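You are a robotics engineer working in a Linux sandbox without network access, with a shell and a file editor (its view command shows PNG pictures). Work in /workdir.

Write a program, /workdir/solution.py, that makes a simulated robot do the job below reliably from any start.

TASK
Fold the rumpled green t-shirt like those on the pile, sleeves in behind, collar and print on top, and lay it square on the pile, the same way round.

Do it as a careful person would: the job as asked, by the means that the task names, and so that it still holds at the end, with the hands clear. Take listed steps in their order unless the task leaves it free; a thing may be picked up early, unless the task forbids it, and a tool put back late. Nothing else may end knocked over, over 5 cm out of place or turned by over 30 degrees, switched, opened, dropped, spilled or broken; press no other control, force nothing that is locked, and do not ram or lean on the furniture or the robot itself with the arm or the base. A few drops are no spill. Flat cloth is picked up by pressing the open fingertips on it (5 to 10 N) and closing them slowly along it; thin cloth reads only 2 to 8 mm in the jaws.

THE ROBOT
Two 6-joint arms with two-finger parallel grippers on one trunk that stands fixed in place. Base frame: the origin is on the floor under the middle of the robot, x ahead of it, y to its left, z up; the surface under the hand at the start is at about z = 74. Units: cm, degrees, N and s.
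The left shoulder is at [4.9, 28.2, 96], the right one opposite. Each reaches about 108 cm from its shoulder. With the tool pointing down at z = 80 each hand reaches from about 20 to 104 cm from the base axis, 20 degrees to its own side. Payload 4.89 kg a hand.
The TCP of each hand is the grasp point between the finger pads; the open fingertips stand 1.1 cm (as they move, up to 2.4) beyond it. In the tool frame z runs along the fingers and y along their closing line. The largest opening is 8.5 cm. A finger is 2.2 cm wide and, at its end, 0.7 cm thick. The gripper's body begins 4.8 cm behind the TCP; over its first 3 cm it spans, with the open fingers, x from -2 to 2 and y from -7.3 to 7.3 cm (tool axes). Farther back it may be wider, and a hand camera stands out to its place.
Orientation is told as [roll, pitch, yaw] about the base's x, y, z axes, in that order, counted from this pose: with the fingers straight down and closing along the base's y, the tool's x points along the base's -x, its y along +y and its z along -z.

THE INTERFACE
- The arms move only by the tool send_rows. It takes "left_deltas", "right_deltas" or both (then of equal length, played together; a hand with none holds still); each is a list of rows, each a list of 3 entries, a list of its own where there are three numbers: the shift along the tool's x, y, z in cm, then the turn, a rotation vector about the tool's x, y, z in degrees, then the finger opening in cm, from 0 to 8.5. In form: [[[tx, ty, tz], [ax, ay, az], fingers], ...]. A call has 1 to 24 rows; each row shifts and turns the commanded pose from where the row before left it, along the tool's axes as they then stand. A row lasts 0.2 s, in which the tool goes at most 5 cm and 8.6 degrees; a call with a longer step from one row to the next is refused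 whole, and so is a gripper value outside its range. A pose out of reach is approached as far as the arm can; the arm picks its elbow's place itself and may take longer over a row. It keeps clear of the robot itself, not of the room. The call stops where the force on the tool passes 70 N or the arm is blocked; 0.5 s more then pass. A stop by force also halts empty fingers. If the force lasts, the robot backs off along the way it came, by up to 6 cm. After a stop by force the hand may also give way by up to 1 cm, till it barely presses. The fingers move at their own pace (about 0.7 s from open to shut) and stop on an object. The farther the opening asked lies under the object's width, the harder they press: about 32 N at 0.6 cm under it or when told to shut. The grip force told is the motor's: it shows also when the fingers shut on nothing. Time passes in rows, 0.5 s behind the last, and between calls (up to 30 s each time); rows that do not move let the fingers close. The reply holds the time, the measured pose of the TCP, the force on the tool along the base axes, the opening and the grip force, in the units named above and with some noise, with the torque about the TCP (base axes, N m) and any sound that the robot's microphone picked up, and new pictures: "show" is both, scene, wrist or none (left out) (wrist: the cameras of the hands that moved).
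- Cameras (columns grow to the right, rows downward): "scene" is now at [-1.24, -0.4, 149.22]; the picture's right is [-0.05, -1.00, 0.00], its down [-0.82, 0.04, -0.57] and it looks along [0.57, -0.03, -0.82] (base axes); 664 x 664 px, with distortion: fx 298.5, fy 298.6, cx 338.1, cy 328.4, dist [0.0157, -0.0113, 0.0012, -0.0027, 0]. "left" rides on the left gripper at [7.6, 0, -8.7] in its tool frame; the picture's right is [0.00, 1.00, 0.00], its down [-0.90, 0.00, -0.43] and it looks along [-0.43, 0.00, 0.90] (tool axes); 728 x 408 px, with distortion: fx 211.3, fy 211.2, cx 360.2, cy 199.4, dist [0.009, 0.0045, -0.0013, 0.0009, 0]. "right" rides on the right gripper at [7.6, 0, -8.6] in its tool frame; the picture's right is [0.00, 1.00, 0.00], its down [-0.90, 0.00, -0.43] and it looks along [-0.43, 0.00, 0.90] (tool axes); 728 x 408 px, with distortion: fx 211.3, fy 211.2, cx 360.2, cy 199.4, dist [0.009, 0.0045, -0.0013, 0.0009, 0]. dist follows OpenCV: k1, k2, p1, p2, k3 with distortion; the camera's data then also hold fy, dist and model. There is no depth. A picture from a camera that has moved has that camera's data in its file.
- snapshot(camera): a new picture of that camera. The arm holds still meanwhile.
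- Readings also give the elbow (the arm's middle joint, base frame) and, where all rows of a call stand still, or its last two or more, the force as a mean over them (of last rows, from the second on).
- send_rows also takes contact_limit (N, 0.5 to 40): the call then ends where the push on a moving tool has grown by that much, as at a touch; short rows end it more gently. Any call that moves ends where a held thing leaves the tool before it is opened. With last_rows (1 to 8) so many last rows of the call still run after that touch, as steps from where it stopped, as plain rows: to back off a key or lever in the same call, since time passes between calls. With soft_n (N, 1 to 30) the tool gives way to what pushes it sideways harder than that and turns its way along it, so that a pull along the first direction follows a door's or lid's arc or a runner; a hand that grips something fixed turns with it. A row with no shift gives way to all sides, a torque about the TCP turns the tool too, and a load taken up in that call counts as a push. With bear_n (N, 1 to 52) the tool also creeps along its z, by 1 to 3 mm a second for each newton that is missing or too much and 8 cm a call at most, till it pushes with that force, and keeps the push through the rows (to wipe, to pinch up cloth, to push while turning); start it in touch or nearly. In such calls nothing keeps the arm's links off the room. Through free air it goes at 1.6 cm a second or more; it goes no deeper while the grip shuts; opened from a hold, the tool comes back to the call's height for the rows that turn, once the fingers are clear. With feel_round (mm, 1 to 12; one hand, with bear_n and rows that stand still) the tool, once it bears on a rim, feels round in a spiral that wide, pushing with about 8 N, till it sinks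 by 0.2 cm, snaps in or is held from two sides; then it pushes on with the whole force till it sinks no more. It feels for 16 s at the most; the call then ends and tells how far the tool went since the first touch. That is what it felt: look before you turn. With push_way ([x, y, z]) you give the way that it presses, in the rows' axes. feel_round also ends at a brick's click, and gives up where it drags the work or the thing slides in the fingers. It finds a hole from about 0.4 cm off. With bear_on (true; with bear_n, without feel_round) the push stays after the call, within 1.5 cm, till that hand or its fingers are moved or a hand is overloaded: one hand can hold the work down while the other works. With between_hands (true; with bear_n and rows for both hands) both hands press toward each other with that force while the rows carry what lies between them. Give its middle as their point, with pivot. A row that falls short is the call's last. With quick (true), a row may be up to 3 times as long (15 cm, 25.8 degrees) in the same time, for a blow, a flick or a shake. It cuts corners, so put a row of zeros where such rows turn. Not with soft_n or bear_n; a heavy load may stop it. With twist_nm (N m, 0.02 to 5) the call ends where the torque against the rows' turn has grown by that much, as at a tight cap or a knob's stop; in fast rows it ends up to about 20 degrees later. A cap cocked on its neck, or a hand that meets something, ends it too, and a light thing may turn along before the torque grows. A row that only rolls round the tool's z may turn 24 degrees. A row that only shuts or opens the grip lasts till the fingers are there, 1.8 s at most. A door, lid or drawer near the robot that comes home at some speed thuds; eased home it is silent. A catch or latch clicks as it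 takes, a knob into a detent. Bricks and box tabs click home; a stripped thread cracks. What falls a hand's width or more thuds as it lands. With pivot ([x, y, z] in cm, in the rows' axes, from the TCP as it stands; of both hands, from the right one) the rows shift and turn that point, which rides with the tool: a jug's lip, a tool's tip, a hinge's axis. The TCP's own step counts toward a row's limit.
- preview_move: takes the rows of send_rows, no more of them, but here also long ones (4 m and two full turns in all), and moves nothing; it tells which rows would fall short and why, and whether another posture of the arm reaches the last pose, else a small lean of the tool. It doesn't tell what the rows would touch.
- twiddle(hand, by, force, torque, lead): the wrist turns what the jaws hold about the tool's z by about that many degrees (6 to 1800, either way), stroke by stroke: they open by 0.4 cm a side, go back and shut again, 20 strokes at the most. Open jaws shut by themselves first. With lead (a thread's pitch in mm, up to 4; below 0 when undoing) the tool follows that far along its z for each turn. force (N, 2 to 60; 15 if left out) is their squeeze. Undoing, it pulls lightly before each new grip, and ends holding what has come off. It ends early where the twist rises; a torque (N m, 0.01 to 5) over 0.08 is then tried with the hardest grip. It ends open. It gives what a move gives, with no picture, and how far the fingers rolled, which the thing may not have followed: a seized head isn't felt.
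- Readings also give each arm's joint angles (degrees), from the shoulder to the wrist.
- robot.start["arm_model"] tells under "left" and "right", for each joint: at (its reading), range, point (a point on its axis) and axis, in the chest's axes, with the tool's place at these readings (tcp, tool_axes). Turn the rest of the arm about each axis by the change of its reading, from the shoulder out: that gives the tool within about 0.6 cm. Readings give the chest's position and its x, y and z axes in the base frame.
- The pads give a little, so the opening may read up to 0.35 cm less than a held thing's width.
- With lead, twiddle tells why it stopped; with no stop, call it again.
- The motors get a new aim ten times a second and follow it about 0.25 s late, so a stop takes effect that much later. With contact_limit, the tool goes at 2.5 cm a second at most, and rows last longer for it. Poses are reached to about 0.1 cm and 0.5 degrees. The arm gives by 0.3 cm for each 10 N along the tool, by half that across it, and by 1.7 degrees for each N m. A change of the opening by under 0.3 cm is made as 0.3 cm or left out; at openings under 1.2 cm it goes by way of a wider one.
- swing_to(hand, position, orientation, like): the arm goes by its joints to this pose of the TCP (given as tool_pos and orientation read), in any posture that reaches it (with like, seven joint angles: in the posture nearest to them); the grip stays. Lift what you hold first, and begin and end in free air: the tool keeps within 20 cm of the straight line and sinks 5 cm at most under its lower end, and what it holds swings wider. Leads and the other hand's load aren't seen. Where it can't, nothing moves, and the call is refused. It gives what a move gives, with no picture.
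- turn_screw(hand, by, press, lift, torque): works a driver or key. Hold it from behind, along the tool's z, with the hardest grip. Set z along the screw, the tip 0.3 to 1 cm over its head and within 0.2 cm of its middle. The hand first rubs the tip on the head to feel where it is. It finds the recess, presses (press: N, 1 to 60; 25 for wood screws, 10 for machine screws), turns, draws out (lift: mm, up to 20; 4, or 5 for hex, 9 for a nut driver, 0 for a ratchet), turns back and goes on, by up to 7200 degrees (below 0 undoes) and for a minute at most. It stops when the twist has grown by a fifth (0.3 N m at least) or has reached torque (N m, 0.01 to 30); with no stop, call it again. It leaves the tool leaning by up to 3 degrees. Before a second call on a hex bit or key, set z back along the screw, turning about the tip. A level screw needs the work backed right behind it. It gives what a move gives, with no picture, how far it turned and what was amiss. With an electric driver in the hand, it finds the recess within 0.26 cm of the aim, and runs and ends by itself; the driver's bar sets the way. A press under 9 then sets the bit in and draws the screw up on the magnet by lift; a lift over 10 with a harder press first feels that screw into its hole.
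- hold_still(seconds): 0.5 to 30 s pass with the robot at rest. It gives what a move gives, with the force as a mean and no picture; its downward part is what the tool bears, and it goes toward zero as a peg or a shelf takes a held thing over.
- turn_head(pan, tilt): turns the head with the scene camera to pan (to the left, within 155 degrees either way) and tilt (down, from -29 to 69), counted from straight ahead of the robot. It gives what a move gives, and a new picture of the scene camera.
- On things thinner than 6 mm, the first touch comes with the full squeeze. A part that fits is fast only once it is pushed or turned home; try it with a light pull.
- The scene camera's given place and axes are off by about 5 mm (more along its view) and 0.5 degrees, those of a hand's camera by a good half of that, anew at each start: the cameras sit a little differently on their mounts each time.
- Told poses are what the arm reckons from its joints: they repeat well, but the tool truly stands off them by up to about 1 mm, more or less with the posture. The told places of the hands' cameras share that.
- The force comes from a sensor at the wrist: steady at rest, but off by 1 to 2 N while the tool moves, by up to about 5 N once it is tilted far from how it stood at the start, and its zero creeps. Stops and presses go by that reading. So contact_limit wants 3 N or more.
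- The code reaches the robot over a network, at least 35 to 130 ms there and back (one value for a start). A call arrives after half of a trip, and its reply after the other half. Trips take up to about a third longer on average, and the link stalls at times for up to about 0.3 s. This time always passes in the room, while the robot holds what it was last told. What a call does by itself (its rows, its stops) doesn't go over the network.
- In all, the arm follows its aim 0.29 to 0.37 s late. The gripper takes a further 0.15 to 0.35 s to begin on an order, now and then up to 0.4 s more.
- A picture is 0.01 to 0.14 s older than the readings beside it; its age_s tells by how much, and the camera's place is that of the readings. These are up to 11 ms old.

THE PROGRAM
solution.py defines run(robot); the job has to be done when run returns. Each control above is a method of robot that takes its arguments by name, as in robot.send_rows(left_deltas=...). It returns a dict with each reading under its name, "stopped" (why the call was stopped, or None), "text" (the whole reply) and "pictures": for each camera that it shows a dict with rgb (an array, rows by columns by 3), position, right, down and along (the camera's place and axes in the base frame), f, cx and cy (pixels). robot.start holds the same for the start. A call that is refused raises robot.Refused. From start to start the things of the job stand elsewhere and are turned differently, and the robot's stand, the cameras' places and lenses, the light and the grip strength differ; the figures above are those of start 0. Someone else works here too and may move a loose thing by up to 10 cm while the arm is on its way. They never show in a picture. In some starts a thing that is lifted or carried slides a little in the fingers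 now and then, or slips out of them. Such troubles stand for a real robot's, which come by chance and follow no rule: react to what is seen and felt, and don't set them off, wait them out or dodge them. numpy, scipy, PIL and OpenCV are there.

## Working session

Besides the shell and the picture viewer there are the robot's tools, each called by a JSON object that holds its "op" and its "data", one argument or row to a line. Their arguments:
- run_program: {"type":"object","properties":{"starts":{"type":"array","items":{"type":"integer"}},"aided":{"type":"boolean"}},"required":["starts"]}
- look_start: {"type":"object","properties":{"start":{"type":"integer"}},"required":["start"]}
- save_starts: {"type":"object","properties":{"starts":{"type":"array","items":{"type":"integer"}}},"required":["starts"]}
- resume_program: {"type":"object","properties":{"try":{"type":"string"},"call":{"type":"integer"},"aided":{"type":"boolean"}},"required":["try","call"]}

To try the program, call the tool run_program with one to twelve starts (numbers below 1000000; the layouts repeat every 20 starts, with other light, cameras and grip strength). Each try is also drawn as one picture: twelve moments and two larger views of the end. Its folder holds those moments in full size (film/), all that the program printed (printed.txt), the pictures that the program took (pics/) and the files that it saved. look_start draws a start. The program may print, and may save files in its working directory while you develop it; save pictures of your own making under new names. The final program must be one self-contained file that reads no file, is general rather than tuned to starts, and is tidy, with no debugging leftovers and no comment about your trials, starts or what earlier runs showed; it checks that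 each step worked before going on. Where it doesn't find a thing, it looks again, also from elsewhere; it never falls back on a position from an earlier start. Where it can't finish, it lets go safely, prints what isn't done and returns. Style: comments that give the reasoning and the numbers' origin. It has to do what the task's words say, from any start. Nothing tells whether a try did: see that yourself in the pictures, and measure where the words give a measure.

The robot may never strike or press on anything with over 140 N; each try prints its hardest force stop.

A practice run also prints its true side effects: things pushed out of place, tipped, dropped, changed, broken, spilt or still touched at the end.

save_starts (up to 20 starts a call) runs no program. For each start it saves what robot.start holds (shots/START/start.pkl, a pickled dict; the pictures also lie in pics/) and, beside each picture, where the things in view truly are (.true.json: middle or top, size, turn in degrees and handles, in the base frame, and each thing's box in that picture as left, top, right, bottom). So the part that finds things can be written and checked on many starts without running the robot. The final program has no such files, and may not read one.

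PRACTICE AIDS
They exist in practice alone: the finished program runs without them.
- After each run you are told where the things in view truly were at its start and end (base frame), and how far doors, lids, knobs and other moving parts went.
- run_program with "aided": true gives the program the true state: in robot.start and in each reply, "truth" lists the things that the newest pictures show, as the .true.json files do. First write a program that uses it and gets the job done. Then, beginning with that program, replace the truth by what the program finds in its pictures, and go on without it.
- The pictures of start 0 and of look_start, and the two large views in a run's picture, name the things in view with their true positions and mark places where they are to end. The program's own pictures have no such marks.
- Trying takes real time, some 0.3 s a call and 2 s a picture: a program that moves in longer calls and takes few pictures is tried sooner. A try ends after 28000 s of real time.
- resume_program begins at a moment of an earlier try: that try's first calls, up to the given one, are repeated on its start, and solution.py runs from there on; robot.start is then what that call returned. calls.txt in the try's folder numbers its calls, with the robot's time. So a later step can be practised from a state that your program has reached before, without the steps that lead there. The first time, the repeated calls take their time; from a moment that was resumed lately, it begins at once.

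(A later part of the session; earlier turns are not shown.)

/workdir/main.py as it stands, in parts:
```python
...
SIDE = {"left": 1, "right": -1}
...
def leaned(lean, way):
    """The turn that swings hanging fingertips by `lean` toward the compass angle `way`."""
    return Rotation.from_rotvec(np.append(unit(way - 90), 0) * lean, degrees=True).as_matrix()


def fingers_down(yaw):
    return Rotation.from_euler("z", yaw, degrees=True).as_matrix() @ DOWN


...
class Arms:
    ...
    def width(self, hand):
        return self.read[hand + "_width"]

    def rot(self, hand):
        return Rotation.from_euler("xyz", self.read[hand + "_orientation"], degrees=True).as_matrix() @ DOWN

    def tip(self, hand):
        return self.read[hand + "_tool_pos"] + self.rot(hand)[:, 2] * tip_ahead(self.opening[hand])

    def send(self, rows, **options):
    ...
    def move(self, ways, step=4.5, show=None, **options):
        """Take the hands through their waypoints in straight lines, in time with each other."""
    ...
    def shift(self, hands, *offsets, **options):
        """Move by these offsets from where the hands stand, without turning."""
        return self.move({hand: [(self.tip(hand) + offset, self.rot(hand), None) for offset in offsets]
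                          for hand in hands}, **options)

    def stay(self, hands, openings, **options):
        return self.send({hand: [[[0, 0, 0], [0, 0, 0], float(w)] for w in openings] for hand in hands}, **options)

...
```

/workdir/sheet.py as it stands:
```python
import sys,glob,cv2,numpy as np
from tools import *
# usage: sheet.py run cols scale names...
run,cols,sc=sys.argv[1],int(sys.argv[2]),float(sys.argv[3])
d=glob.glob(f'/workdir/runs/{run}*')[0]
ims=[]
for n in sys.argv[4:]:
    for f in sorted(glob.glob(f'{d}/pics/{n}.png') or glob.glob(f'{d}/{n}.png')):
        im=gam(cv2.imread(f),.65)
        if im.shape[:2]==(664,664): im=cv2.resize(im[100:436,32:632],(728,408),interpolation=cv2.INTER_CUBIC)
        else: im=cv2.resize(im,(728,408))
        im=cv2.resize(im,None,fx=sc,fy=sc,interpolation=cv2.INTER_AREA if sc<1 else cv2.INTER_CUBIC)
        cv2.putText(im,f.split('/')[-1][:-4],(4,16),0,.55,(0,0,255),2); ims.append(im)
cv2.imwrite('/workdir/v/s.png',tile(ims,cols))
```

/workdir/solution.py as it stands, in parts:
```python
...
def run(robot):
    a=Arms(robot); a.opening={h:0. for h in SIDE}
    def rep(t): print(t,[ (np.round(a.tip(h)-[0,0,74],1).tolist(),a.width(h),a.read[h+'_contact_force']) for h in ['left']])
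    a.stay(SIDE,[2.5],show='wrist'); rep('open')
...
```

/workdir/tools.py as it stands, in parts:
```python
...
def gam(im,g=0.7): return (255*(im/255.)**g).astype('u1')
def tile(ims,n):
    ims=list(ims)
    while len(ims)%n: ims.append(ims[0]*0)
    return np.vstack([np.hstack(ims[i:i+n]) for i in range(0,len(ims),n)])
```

View /workdir/v/s.png

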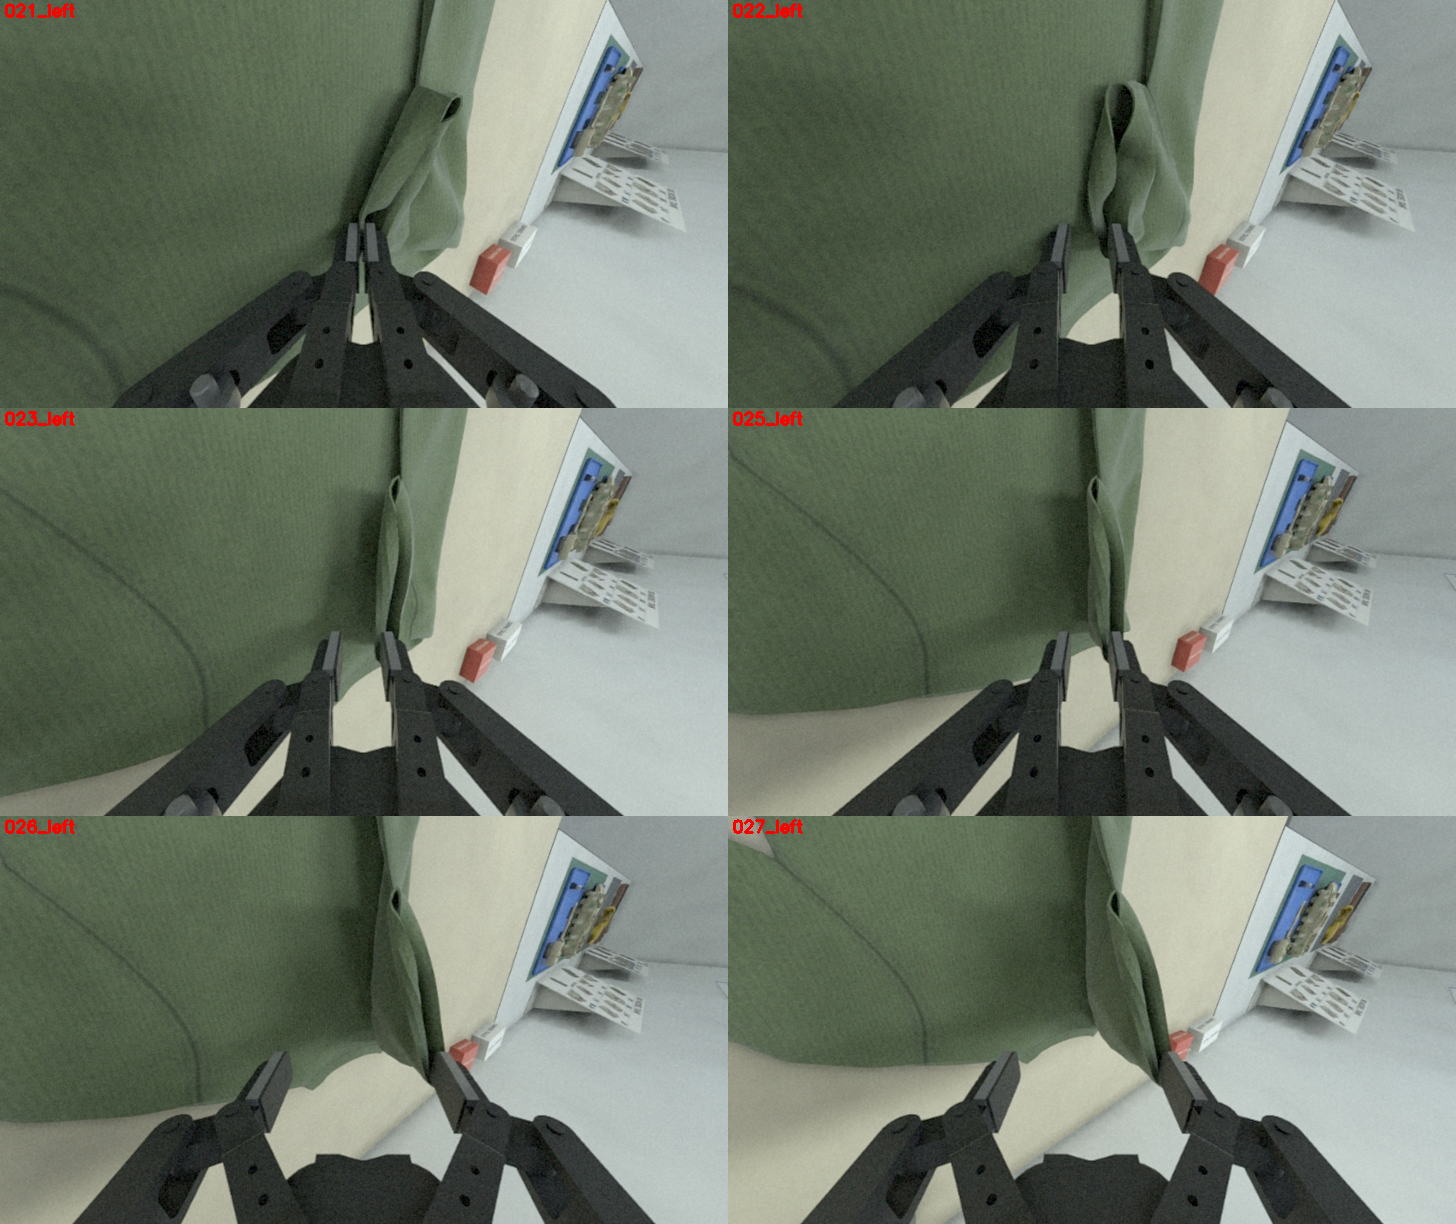

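```bash
cd /workdir && cat > x.py <<'E'


def run(robot):
    a=Arms(robot); a.opening={h:0. for h in SIDE}; L=['left']
    def rep(t): print(t,[ (np.round(a.tip(h)-[0,0,74],1).tolist(),a.width(h),a.read[h+'_contact_force']) for h in ['left']])
    a.stay(SIDE,[2.5])
    a.move({h:[(a.tip(h)-5*a.rot(h)[:,2],a.rot(h),None)] for h in SIDE}); rep('back')
    a.shift(['right'],(0,0,10))
    p=a.tip('left')
    a.move({'left':[(p,fingers_down(0),None)]},show='wrist'); rep('upright')
    a.move({'left':[(p,leaned(35,-90)@fingers_down(0),None)]},show='wrist'); rep('other')
    a.move({'left':[(p,fingers_down(0),None)]})
    a.send({'left':[[[0,0,s],[0,0,0],2.5] for s in (-4,0,4,0,-4,0,4,0,-4,0)]},quick=True,show='wrist'); rep('shake')
    a.stay(L,[0]); a.stay(L,[4],show='wrist'); rep('close/open')
    a.move({'left':[(p,fingers_down(y),None) for y in(70,-70,0)]},show='wrist'); rep('roll')
    a.shift(L,(0,0,4),show='wrist'); rep('up')
    a.shift(L,(0,0,8),show='wrist'); rep('up')
E
cat main.py x.py > solution.py
```

```text
(no output)
```

{"op": "resume_program", "data": {
  "try": "011_start39",
  "call": 14
}}

```text
start 39: the program ran to its end; ended at 82 s after 13 calls; force stops 0; side effects: none; picture: runs/013_start39/film.png
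truly, at the start (base frame, cm): green t-shirt middle [57.3, 1.4, 74.9], its own corners (two of the hem, then the upper outer ends) [[45.6, -1.6, 74.2], [42.2, 20.1, 74.3], [80.4, 16.7, 74.2], [45.3, -15.8, 74.1]], the middle of its top edge [72.8, -11.3, 74.2], 68% lying open; folded green t-shirt middle [53.4, -42.8, 77.1], turned -89.0 degrees; folded green t-shirt middle [54.2, -42.3, 75.0], turned -91.0 degrees; box of size stickers middle [96.4, 36.5, 75.7], turned -97.0 degrees; box of collar cards middle [96.4, -25.5, 76.5], turned -87.0 degrees
truly, at the end (base frame, cm): green t-shirt middle [59.4, 2.0, 74.5], its own corners (two of the hem, then the upper outer ends) [[33.4, -10.6, 75.1], [35.0, 6.8, 75.7], [72.9, -0.5, 75.5], [68.3, -16.6, 74.1]], the middle of its top edge [81.5, 4.7, 74.2], 72% lying open; box of collar cards middle [96.4, -25.5, 76.5], turned -87.0 degrees
back [([72.2, -0.8, 5.3], 2.48, [0.5, 2.2, -1.4])]
upright [([72.1, -0.9, 5.2], 2.48, [0.1, -0.3, -0.5])]
other [([72.1, -0.9, 5.3], 2.48, [0.3, -2.5, 0.9])]
shake [([72.3, -0.9, 9.3], 2.48, [0.3, -0.1, -0.3])]
close/open [([72.2, -0.9, 9.5], 4.0, [0.1, 0.2, -0.6])]
roll [([72.1, -0.9, 5.3], 4.0, [-0.1, -0.4, 0.0])]
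up [([72.1, -0.9, 9.3], 4.0, [0.3, 0.0, -0.7])]
up [([72.1, -0.9, 17.4], 4.0, [0.3, 0.1, -1.0])]
```

```bash
cd /workdir && python sheet.py 013_start39 3 0.7 '*_left'
```

```text
(no output)
```

View /workdir/v/s.png

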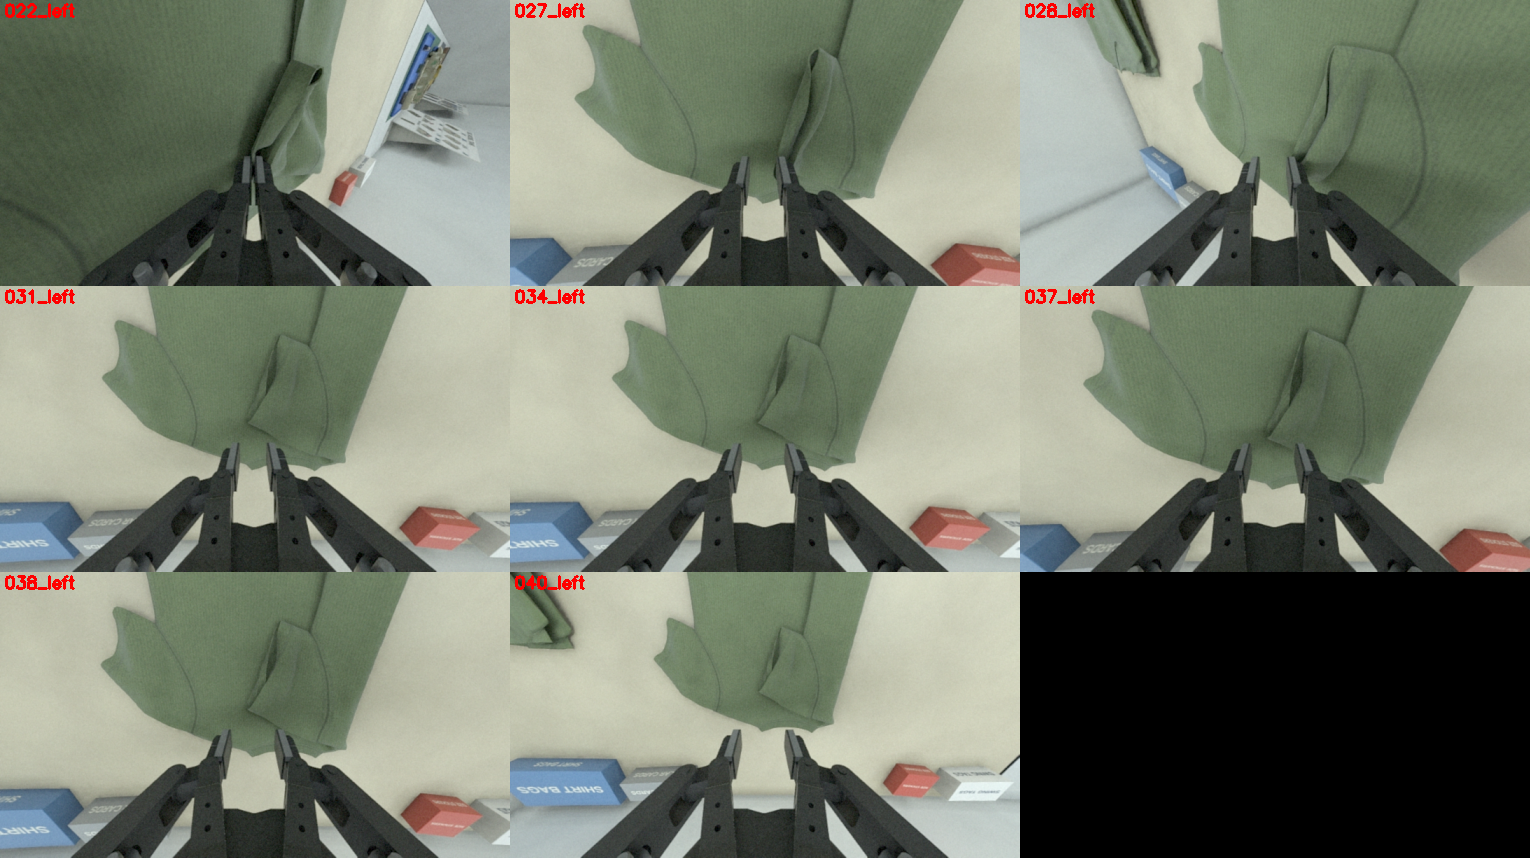

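```bash
cd /workdir && cat > x.py <<'E'


def run(robot):
    a=Arms(robot); a.opening={h:0. for h in SIDE}; L=['left']
    def rep(t): print(t,[ (np.round(a.tip(h)-[0,0,74],1).tolist(),a.width(h),a.read[h+'_contact_force']) for h in ['left']])
    a.stay(SIDE,[2.5])
    a.move({h:[(a.tip(h)-5*a.rot(h)[:,2],a.rot(h),None)] for h in SIDE},show='wrist'); rep('back')
    for n in range(4):
        a.send({h:[[[0,0,s],[0,0,0],2.5] for s in (-4,0,4,0)] for h in SIDE},quick=True,show='wrist'); rep('shake')
    a.shift(SIDE,(0,0,8),show='wrist'); rep('up')
E
cat main.py x.py > solution.py
```

```text
(no output)
```

{"op": "resume_program", "data": {
  "try": "011_start39",
  "call": 14
}}

```text
start 39: the program ran to its end; ended at 66 s after 7 calls; force stops 0; side effects: none; picture: runs/014_start39/film.png
truly, at the start (base frame, cm): green t-shirt middle [57.3, 1.4, 74.9], its own corners (two of the hem, then the upper outer ends) [[45.6, -1.6, 74.2], [42.2, 20.1, 74.3], [80.4, 16.7, 74.2], [45.3, -15.8, 74.1]], the middle of its top edge [72.8, -11.3, 74.2], 68% lying open; folded green t-shirt middle [53.4, -42.8, 77.1], turned -89.0 degrees; folded green t-shirt middle [54.2, -42.3, 75.0], turned -91.0 degrees; box of size stickers middle [96.4, 36.5, 75.7], turned -97.0 degrees; box of collar cards middle [96.4, -25.5, 76.5], turned -87.0 degrees
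truly, at the end (base frame, cm): green t-shirt middle [59.4, 0.7, 74.6], its own corners (two of the hem, then the upper outer ends) [[33.4, -10.6, 75.1], [34.9, 5.8, 75.7], [72.4, -5.0, 75.6], [68.3, -16.6, 74.1]], the middle of its top edge [81.5, 4.6, 74.2], 67% lying open; box of collar cards middle [96.4, -25.5, 76.5], turned -87.0 degrees
back [([72.1, -0.9, 5.3], 2.45, [0.3, 2.9, -1.2])]
shake [([72.1, -0.9, 5.3], 2.45, [0.7, 2.1, -0.6])]
shake [([72.1, -0.9, 5.3], 2.45, [0.6, 1.8, -0.7])]
shake [([72.1, -0.9, 5.3], 2.45, [1.1, 1.8, -0.9])]
shake [([72.2, -0.9, 5.3], 2.48, [0.9, 2.0, -1.3])]
up [([72.2, -0.9, 13.2], 2.48, [0.7, 1.8, -0.9])]
```

```bash
cd /workdir && python sheet.py 014_start39 4 0.5 '*_left'
```

```text
(no output)
```

View /workdir/v/s.png

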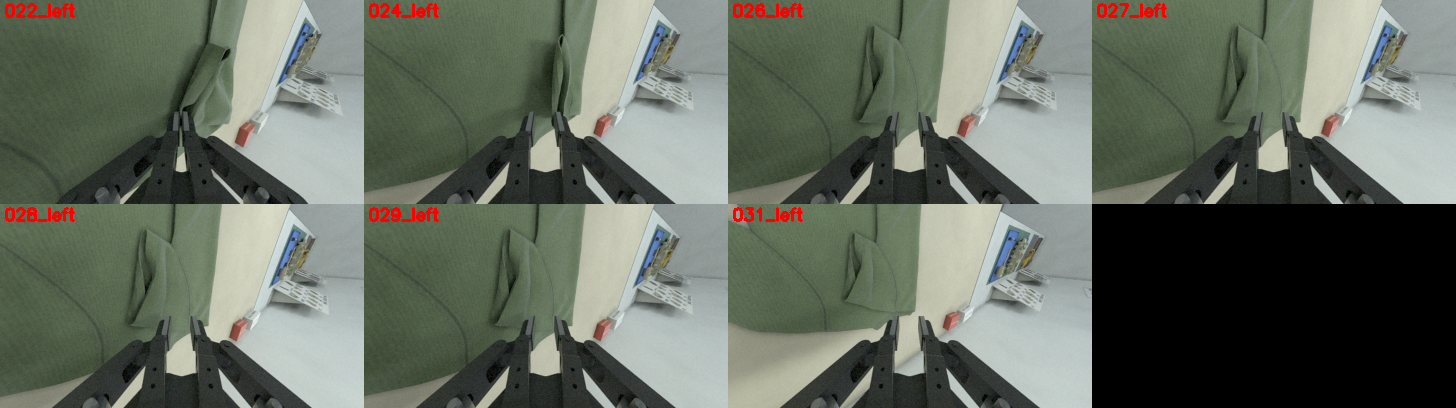

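```bash
cd /workdir && cat > x.py <<'E'


def run(robot):
    a=Arms(robot); a.opening={h:0. for h in SIDE}; L=['left']
    def rep(t): print(t,[ (np.round(a.tip(h)-[0,0,74],1).tolist(),a.width(h),a.read[h+'_contact_force']) for h in ['left']])
    a.stay(SIDE,[2.5])
    a.move({h:[(a.tip(h)-3*a.rot(h)[:,2],a.rot(h),None)] for h in SIDE},show='wrist'); rep('back')
    for n in range(3):
        a.send({h:[[(s*a.rot(h)[2]).tolist(),[0,0,0],2.5] for s in (3,0,-3,0)] for h in SIDE},quick=True,show='wrist'); rep('shake')
    a.shift(SIDE,(0,0,8),show='wrist'); rep('up')
E
cat main.py x.py > solution.py
```

```text
(no output)
```

{"op": "resume_program", "data": {
  "try": "011_start39",
  "call": 14
}}

```text
start 39: the program ran to its end; ended at 64 s after 6 calls; force stops 0; side effects: none; picture: runs/015_start39/film.png
truly, at the start (base frame, cm): green t-shirt middle [57.3, 1.4, 74.9], its own corners (two of the hem, then the upper outer ends) [[45.6, -1.6, 74.2], [42.2, 20.1, 74.3], [80.4, 16.7, 74.2], [45.3, -15.8, 74.1]], the middle of its top edge [72.8, -11.3, 74.2], 68% lying open; folded green t-shirt middle [53.4, -42.8, 77.1], turned -89.0 degrees; folded green t-shirt middle [54.2, -42.3, 75.0], turned -91.0 degrees; box of size stickers middle [96.4, 36.5, 75.7], turned -97.0 degrees; box of collar cards middle [96.4, -25.5, 76.5], turned -87.0 degrees
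truly, at the end (base frame, cm): green t-shirt middle [59.4, 2.2, 74.5], its own corners (two of the hem, then the upper outer ends) [[33.4, -10.6, 75.1], [35.0, 7.4, 76.0], [73.3, 0.8, 75.4], [68.3, -16.6, 74.1]], the middle of its top edge [81.5, 4.7, 74.2], 73% lying open; box of collar cards middle [96.4, -25.5, 76.5], turned -87.0 degrees
back [([72.2, 0.4, 3.8], 2.45, [0.6, 2.3, -1.5])]
shake [([72.2, 0.4, 3.8], 2.48, [1.0, 2.2, -0.6])]
shake [([72.2, 0.4, 3.8], 2.48, [0.7, 2.3, -0.8])]
shake [([72.2, 0.4, 3.8], 2.48, [0.8, 1.8, -0.8])]
up [([72.2, 0.4, 11.8], 2.45, [0.7, 2.6, -0.4])]
```

```bash
cd /workdir && python sheet.py 015_start39 3 0.6 '*_left'
```

```text
(no output)
```

View /workdir/v/s.png

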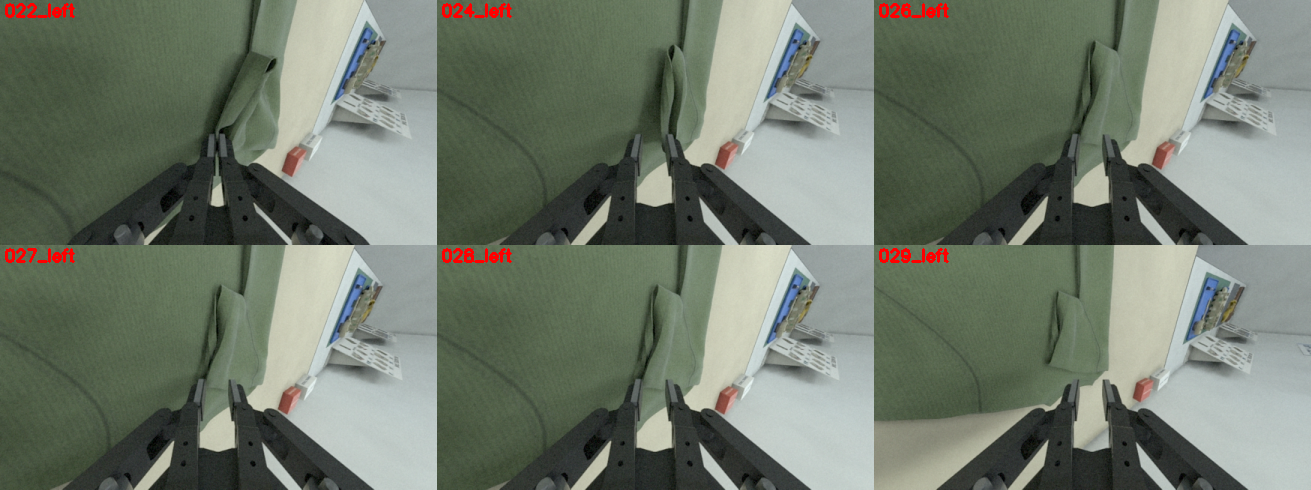

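```bash
cd /workdir && python fin2.py 011 21,24,29,32,35,36 4 && cat runs/011_start21/log.txt | cut -c1-260 && cat runs/011_start21/calls.txt | cut -c1-110 | head -50
```

```text
layout 14 None
[4s/11] look
[4s/12] sleeve left -3 0.23 [65.39645468 34.14414924]
[4s/12] sleeve right -35 0.28 [ 51.64297476 -12.53904118]
[8s/17] changed 4.28
[19s/120] pinch l [69.7, 23.1, 0.3] w0.23/42.7 F8.9 r [61.8, -6.4, 0.3] w0.35/16.4 F7.1
[24s/161] hang l [20.0, 24.4, 46.7] w0.2/42.8 F0.4 r [20.1, -9.2, 46.6] w0.32/14.8 F0.0
[29s/204] laid l [71.1, 24.4, 1.3] w0.2/42.4 F1.0 r [70.8, -9.8, 1.0] w0.32/15.1 F0.5
[35s/224] look
[35s/224] flat [29.6  7.5] -1.2 L 47.9 [-17.7 -17.6 -17.3 -17.4 -17.3 -17.4] [17.2 17.4 17.3 17.4 17.3 17.4]
[40s/230] changed 3.88
[46s/279] pinch l [68.1, 28.2, 0.3] w0.41/43.0 F6.7 r [33.0, 23.4, 0.2] w0.32/43.2 F9.1
[49s/319] turned l [67.6, 5.2, 1.4] w0.41/42.9 F0.9 r [32.6, 12.2, 1.4] w0.32/42.7 F0.8
[55s/349] look
[55s/349] half [29.7  8.6] -2.1 [[-17.3, -17.3, -17.3, -17.3, -17.2, -22.4, -24.2, -15.4], [8.5, 8.5, 8.6, 8.6, 8.6, 8.8, 8.8, 8.9]]
[59s/355] changed 4.84
[66s/411] pinch l [69.0, 14.6, 0.4] w0.43/43.0 F7.7 r [34.0, 15.6, 0.4] w0.49/42.9 F7.7
[69s/454] turned l [67.7, -17.7, 1.9] w0.43/42.3 F0.5 r [32.6, -19.6, 2.0] w0.49/42.5 F-0.1
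[75s/486] look
[75s/487] strip [ 27.9 -13.2] 2.2 L 48.5 print [30.8 -1.1] [[19.4, 19.8, 19.4, 19.2, 18.8, 18.6, 18.6, 18.4]]
[75s/487] pile [ 48.4 -38.2] 1.0 [23.4 21. ] [ 48.6 -38.1]
[75s/487] aside {'left': 18.841575298436123, 'right': 0} u 23.9
[78s/492] changed 5.04
[95s/683] pinch l [51.8, -8.1, 0.7] w0.75/17.1 F7.6 r [52.1, -16.6, 0.5] w0.72/18.1 F8.1
[101s/765] over l [61.9, -33.4, 29.2] w0.67/14.2 F-1.5 r [62.1, -42.3, 29.0] w0.64/15.1 F0.2
[106s/824] down l [38.7, -33.9, 5.9] w0.67/14.6 F1.9 r [38.8, -42.7, 5.9] w0.64/15.6 F0.8
[112s/856] look
1 1.3 s turn_head
2 4.2 s send_rows
3 7.7 s send_rows
4 9.5 s send_rows
5 19.4 s send_rows
6 23.6 s send_rows
7 28.8 s send_rows
8 30.3 s send_rows
9 31.9 s send_rows
10 34.8 s send_rows
11 39.6 s send_rows
12 41.5 s send_rows
13 46.0 s send_rows
14 49.1 s send_rows
15 50.5 s send_rows
16 52.0 s send_rows
17 55.1 s send_rows
18 59.3 s send_rows
19 60.9 s send_rows
20 65.5 s send_rows
21 68.6 s send_rows
22 70.1 s send_rows
23 71.7 s send_rows
24 74.8 s send_rows
25 77.9 s send_rows
26 79.7 s send_rows
27 95.0 s send_rows
28 97.9 s send_rows
29 101.0 s send_rows
30 105.8 s send_rows
31 107.4 s send_rows
32 109.5 s send_rows
33 111.7 s send_rows
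34 117.0 s send_rows
35 119.9 s send_rows
```

View /workdir/v/a.png

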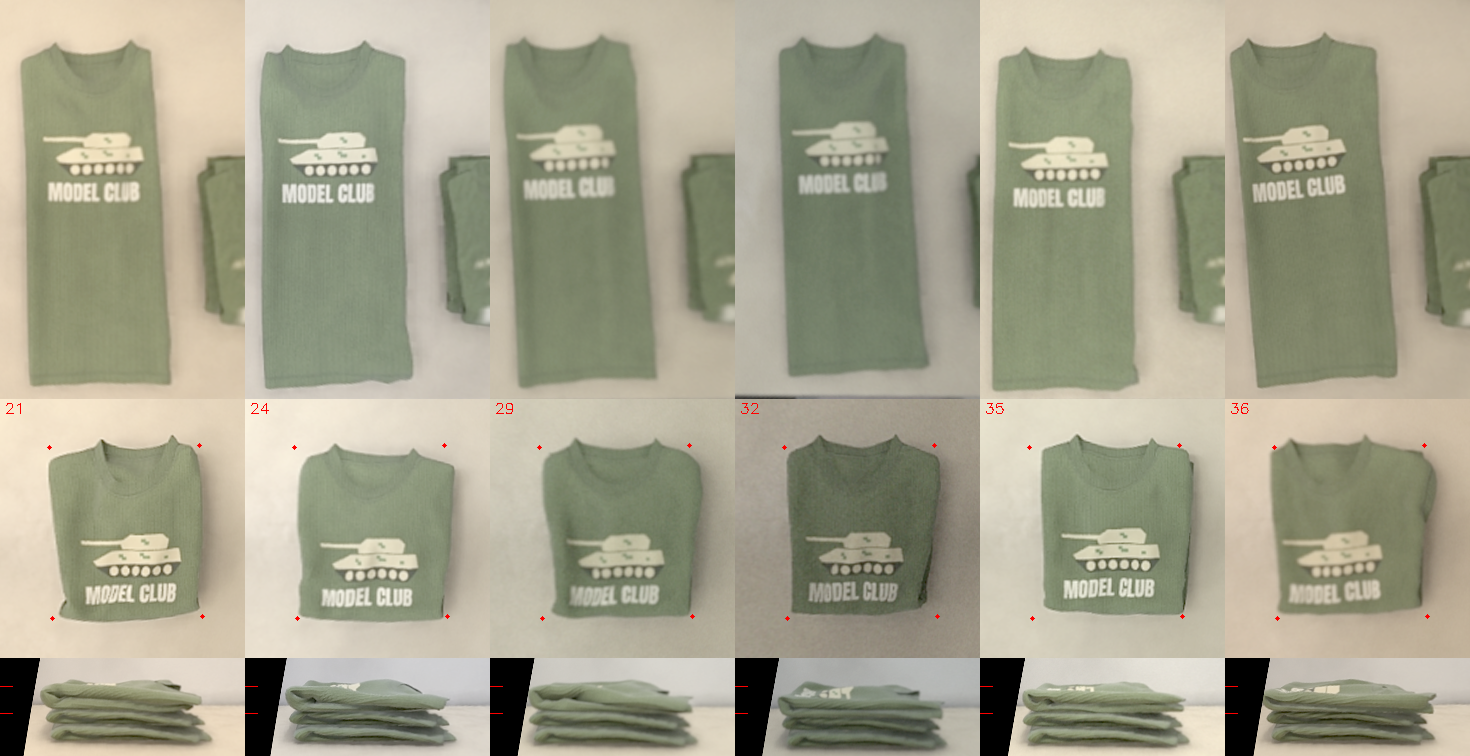

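```bash
cd /workdir && grep -E "flat|half|strip|turned|pinch" runs/011_start36/log.txt | cut -c1-220; python wm.py 011 36,24,29,21,45,38 1,2 left 74.4 25,85 -22,42 3.8 6
```

```text
[15s/73] pinch l [73.5, 9.7, 0.3] w0.32/36.3 F8.0 r [61.3, -18.3, 0.3] w0.32/35.7 F9.0
[31s/183] flat [30.2  7.2] 0.6 L 47.8 [-17.6 -17.7 -17.7 -17.6 -17.6 -17.6] [17.6 17.5 17.7 17.7 17.6 17.6]
[45s/266] pinch l [68.4, 29.3, 0.5] w0.23/19.9 F7.4 r [33.1, 23.5, 0.2] w0.29/13.9 F7.0
[48s/297] turned l [68.6, 6.0, 1.4] w0.2/19.3 F0.1 r [33.1, 11.7, 1.5] w0.23/13.5 F-0.5
[54s/327] half [30.2  8.1] -0.0 [[-17.3, -17.3, -17.3, -17.5, -17.5, -23.1, -24.7, -14.5], [9.9, 10.1, 10.5, 10.5, 10.7, 10.7, 10.7, 10.7]]
[65s/393] pinch l [69.3, 17.7, 0.5] w0.36/35.7 F6.7 r [34.3, 17.0, 0.4] w0.36/36.0 F7.1
[69s/440] turned l [69.3, -18.9, 1.8] w0.36/35.5 F0.7 r [34.2, -21.6, 1.8] w0.32/35.7 F-0.5
[76s/469] strip [ 28.3 -13.5] 4.5 L 49.3 print [31.1  1. ] [[19.5, 19.9, 19.9, 19.9, 19.9, 19.7, 19.9, 20.3]]
[90s/613] pinch l [52.7, -7.0, 0.8] w0.72/20.7 F7.5 r [53.4, -16.6, 0.4] w0.59/19.2 F7.7
```

View /workdir/v/a.png

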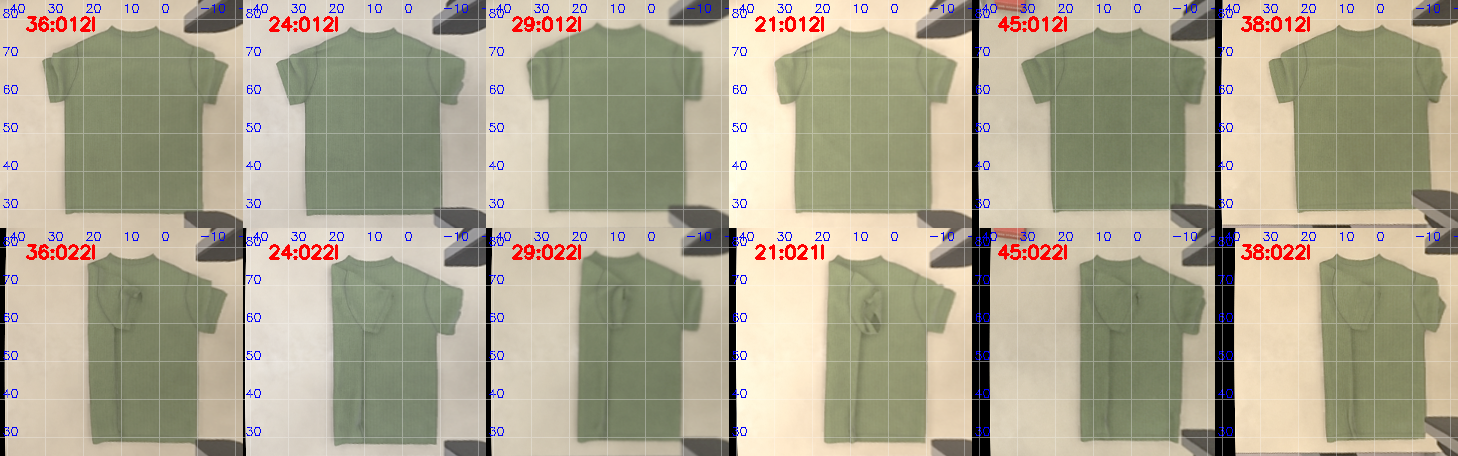

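```bash
cd /workdir && for s in 21 24 45; do ls runs/011_start$s/pics | grep png | tail -14 | tr '\n' ' '; echo; done; python - <<'E'
from tools import *
import glob
ims=[]
for s in (21,24,45):
    d=f'runs/011_start{s}/pics'
    sc=sorted(glob.glob(d+'/*_scene.png'))
    k=-3 if s!=45 else -2
    for f in (sc[k],sc[k+1],sc[k+1].replace('scene','right')):
        im=gam(cv2.imread(f),.65)
        im=cv2.resize(im[130:400,130:610],(500,280)) if 'scene' in f else cv2.resize(im,(500,280))
        cv2.putText(im,f'{s} '+f.split('/')[-1],(4,16),0,.5,(0,0,255),1); ims.append(im)
cv2.imwrite('v/s.png',tile(ims,3))
E
```

```text
026_right.png 030_left.png 030_right.png 030_scene.png 031_left.png 031_right.png 035_scene.png 036_left.png 036_right.png 036_scene.png 041_left.png 041_right.png 041_scene.png 042_left.png 
027_right.png 031_left.png 031_right.png 031_scene.png 032_left.png 032_right.png 036_scene.png 037_left.png 037_right.png 037_scene.png 042_left.png 042_right.png 042_scene.png 043_left.png 
022_scene.png 023_left.png 023_right.png 027_left.png 027_right.png 031_left.png 031_right.png 031_scene.png 032_left.png 032_right.png 036_scene.png 037_left.png 037_right.png 037_scene.png 
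```

View /workdir/v/s.png

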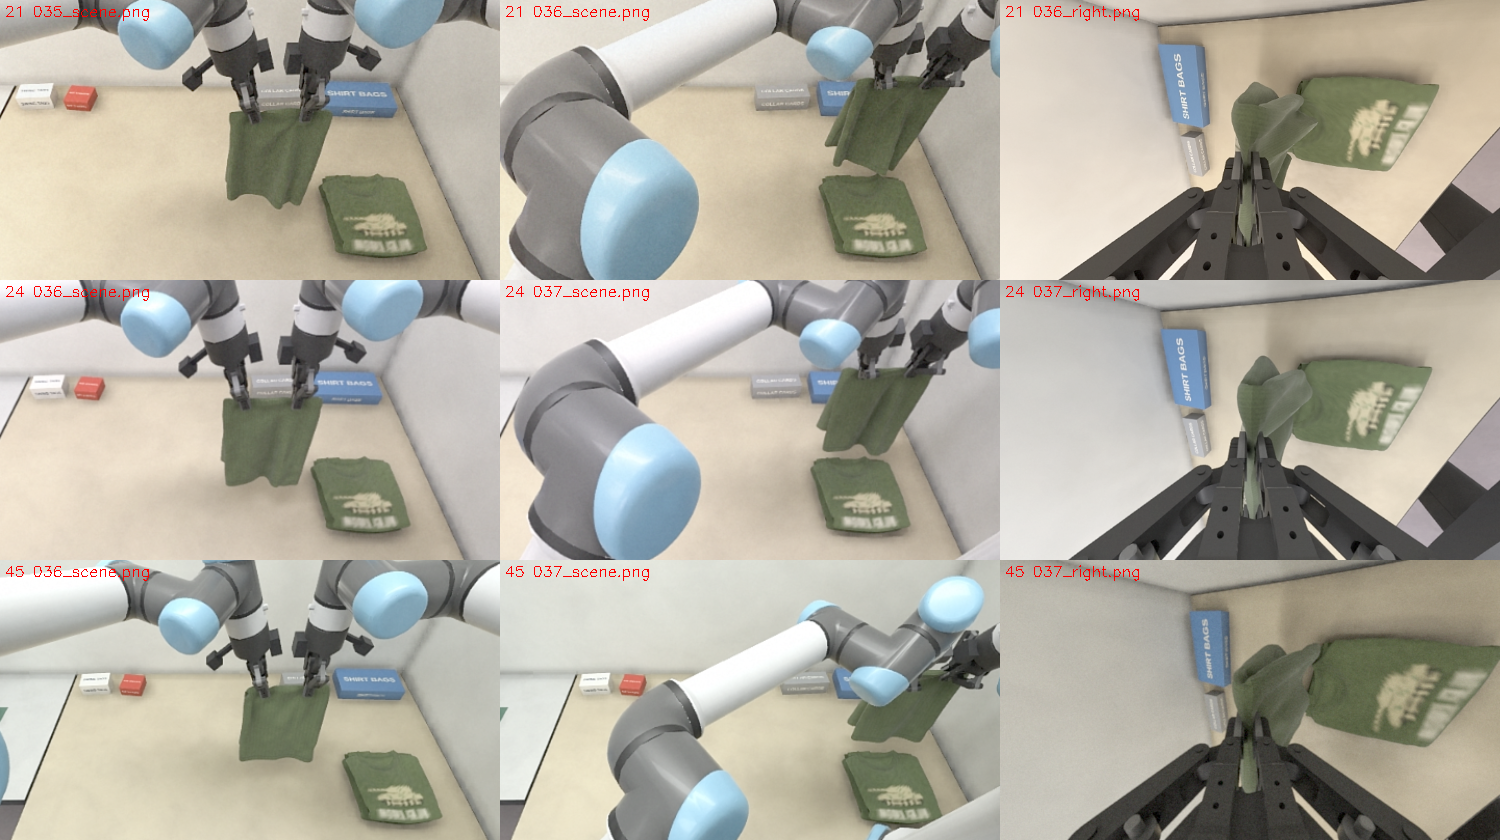

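```bash
cd /workdir && cat kin.py; echo ------; cat fake.py; echo ------; cat t2.py; echo; grep -h sleeve runs/011_*/log.txt | awk '{printf "%s/%s ", $4,$5}'; echo; tail -5 runs/011_start42/log.txt; tail -3 runs/011_start45/log.txt | cut -c1-600
```

```text
import numpy as np, math, pickle
from scipy.spatial.transform import Rotation as Rot
from lib0 import ori, DOWN
AM=pickle.load(open('/workdir/shots/0/start.pkl','rb'))['arm_model']
J=[0,1,3,4,5,6]
def rod(a,t):
    K=np.array([[0,-a[2],a[1]],[a[2],0,-a[0]],[-a[1],a[0],0]]); return np.eye(3)+math.sin(t)*K+(1-math.cos(t))*K@K
class Arm:
    def __init__(s,h):
        m=AM[h]; s.h=h; s.q0=np.radians(np.array(m['at'])[J]); s.P=np.array(m['point'])[J]+[0,0,96]; s.A=np.array(m['axis'])[J]; s.A/=np.linalg.norm(s.A,axis=1)[:,None]
        s.tcp=np.array(m['tcp'])+[0,0,96]; s.R0=np.array(m['tool_axes']).T; s.lim=np.radians(np.array(m['range'])[J])
    def fk(s,q):
        R=np.eye(3); t=np.zeros(3); P=[];A=[]
        for i in range(6):
            P.append(R@s.P[i]+t); A.append(R@s.A[i])
            Ri=rod(s.A[i],q[i]-s.q0[i]); t=t+R@(s.P[i]-Ri@s.P[i]); R=R@Ri
        return R@s.tcp+t,R@s.R0,np.array(P),np.array(A)
    def ik(s,p,R,q=None):
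        q=s.q0.copy() if q is None else q.copy()
        for it in range(80):
            x,Q,P,A=s.fk(q)
            e=np.r_[p-x,20*Rot.from_matrix(R@Q.T).as_rotvec()]
            if np.linalg.norm(e)<.02: break
            Jm=np.vstack([np.cross(A,x-P).T,20*A.T])
            dq=Jm.T@np.linalg.solve(Jm@Jm.T+1.*np.eye(6),e); dq*=min(1,.3/np.abs(dq).max())
            q=np.clip(q+dq,s.lim[:,0],s.lim[:,1])
        return q,np.linalg.norm(e)
    def caps(s,q):
        x,R,P,A=s.fk(q)
        inw=P[1]-P[0]; inw/=np.linalg.norm(inw)
        sh=P[1]; el=P[2]; elu=el+inw*13.1; w1=P[3]; w2=P[4]; z=R[:,2]; w3=x-24.2*z; a5=(w3-w2)/np.linalg.norm(w3-w2)
        return dict(sh=(P[0]-inw*2,sh+inw*2,6),up=(sh,elu,5.5),elb=(el,elu+inw*1.5,6),fore=(el,w1,4.3),w1=(w1-inw*1.5,w1+inw*7,4.1),w2=(w2-a5*2,w2+a5*5,4.1),w3=(w3-z*2,x-12*z,4.1),
                    grip=(x-8*z-R[:,1]*3,x-8*z+R[:,1]*3,3),fing=(x-6*z,x+1*z,1.5),cam=(x-10*z+R[:,0]*8.2,x-12*z+R[:,0]*3,2),box=(x-12*z+R[:,1]*5,x-15*z+R[:,1]*5,2))
def segd(a,b,c,d):
    t=np.linspace(0,1,14)[:,None]; X=a+(b-a)*t; Y=c+(d-c)*t
    return np.linalg.norm(X[:,None]-Y[None],axis=2).min()
L,Rr=Arm('left'),Arm('right')
def check(pl,Rl,pr,Rr_,tag='',ql=None,qr=None):
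    ql,el=L.ik(np.array(pl,float),Rl,ql); qr,er=Rr.ik(np.array(pr,float),Rr_,qr)
    cl,cr=L.caps(ql),Rr.caps(qr)
    d=min((segd(a[0],a[1],b[0],b[1])-a[2]-b[2],i,j) for i,a in cl.items() for j,b in cr.items())
    wall=min((min(c[0][1],c[1][1])-c[2],k) for k,c in cr.items())
    low=min((min(c[0][2],c[1][2])-c[2],k) for cs in (cl,cr) for k,c in cs.items() if k not in('fing','grip'))
    print(f"{tag:22s} err {el:.1f} {er:.1f} elb {np.degrees(ql[2]):.0f} {np.degrees(qr[2]):.0f} q5 {np.degrees(ql[4]):.0f} {np.degrees(qr[4]):.0f} q6 {np.degrees(ql[5]):.0f} {np.degrees(qr[5]):.0f} gap {d[0]:.1f} {d[1]}/{d[2]} ymin {wall[0]:.1f} {wall[1]} low {low[0]:.0f} {low[1]}")
    return ql,qr
------
"""Kinematic stand-in: plays the program against stored pictures, to catch slips in the code."""
import sys,numpy as np,math
from scipy.spatial.transform import Rotation as Rot
from tools import *
import kin
DOWN=np.diag([-1.,1.,-1.])
class Fake:
    class Refused(Exception): pass
    def __init__(s,i,looks):
        s.start=start(i); s.r=dict(s.start); s.looks=looks; s.k=0; s.worst=99
        s.P={h:(np.array(s.r[h+'_tool_pos']),Rot.from_euler('xyz',s.r[h+'_orientation'],degrees=True).as_matrix()@DOWN) for h in('left','right')}
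    def turn_head(s,**k): return s.r
    def send_rows(s,left_deltas=None,right_deltas=None,show=None,**k):
        s.r["text"]=""
        for h,rows in (('left',left_deltas),('right',right_deltas)):
            if not rows: continue
            assert 1<=len(rows)<=24,len(rows)
            p,R=s.P[h]
            for t,a,w in rows:
                assert np.linalg.norm(t)<=5 and np.linalg.norm(a)<=8.6 and 0<=w<=8.5 and type(w) in(float,int),(t,a,w)
                p=p+R@t; R=R@Rot.from_rotvec(a,degrees=True).as_matrix()
            s.P[h]=(p,R); s.r[h+'_tool_pos']=p.tolist(); s.r[h+'_orientation']=Rot.from_matrix(R@DOWN).as_euler('xyz',degrees=True).tolist(); s.r[h+'_width']=max(w,.4)
        s.r['time_s']+=.2*len(left_deltas or right_deltas)+.5
        kin.check(*s.P['left'],*s.P['right'],f"{s.r['time_s']:.0f}")
        if show=='both' and s.r['left_width']>8:
            s.r['pictures']=s.looks[min(s.k,len(s.looks)-1)]; s.k+=1
        return dict(s.r)
------
from fake import *
exec(open('main.py').read()); VARIANTS={3:dict(wipe=3,inset=5)}; exec(open('dev.py').read())
d='runs/004_start3/pics/'
L=lambda n:{k:loadpic(d+n+'_'+k+'.png') for k in('left','right','scene')}
table_edge=lambda p:26.
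f=Fake(3,[{'scene':start(3)['pictures']['scene'],'left':start(3)['pictures']['left']},L("009"),L("017"),L('025')])
run(f); print(open('log.txt').read())

-3/0.23 -35/0.28 -22/0.22 -55/0.30 -23/0.23 -57/0.26 -8/0.26 -41/0.20 -32/0.21 -65/0.25 -12/0.20 -45/0.27 -29/0.22 -62/0.27 -34/0.21 -66/0.24 -12/0.23 -46/0.30 -11/0.22 -44/0.27 -16/0.25 -48/0.29 9/0.25 -24/0.27 
           ~~~~~~~~~^^^^^^^^^^^^^^^^^^^^^^^^^^^^^^^^^^^^^^^^^^^^^^^^^^^^^^^^^^^^^^^^^^^^^^^^^^^^^^^^^^^^^^^^^^^
  File "solution.py", line 121, in send
    raise Trouble(reply["stopped"])
<run_path>.Trouble: stopped in row 5 (left hand): the held thing left the tool; the commanded pose is now the measured one

left_elbow: [20.6, 12.1, 122.4]
left hand out of reach, approached as far as the arm can: row 5 (row 5: the arm would meet the other a
```

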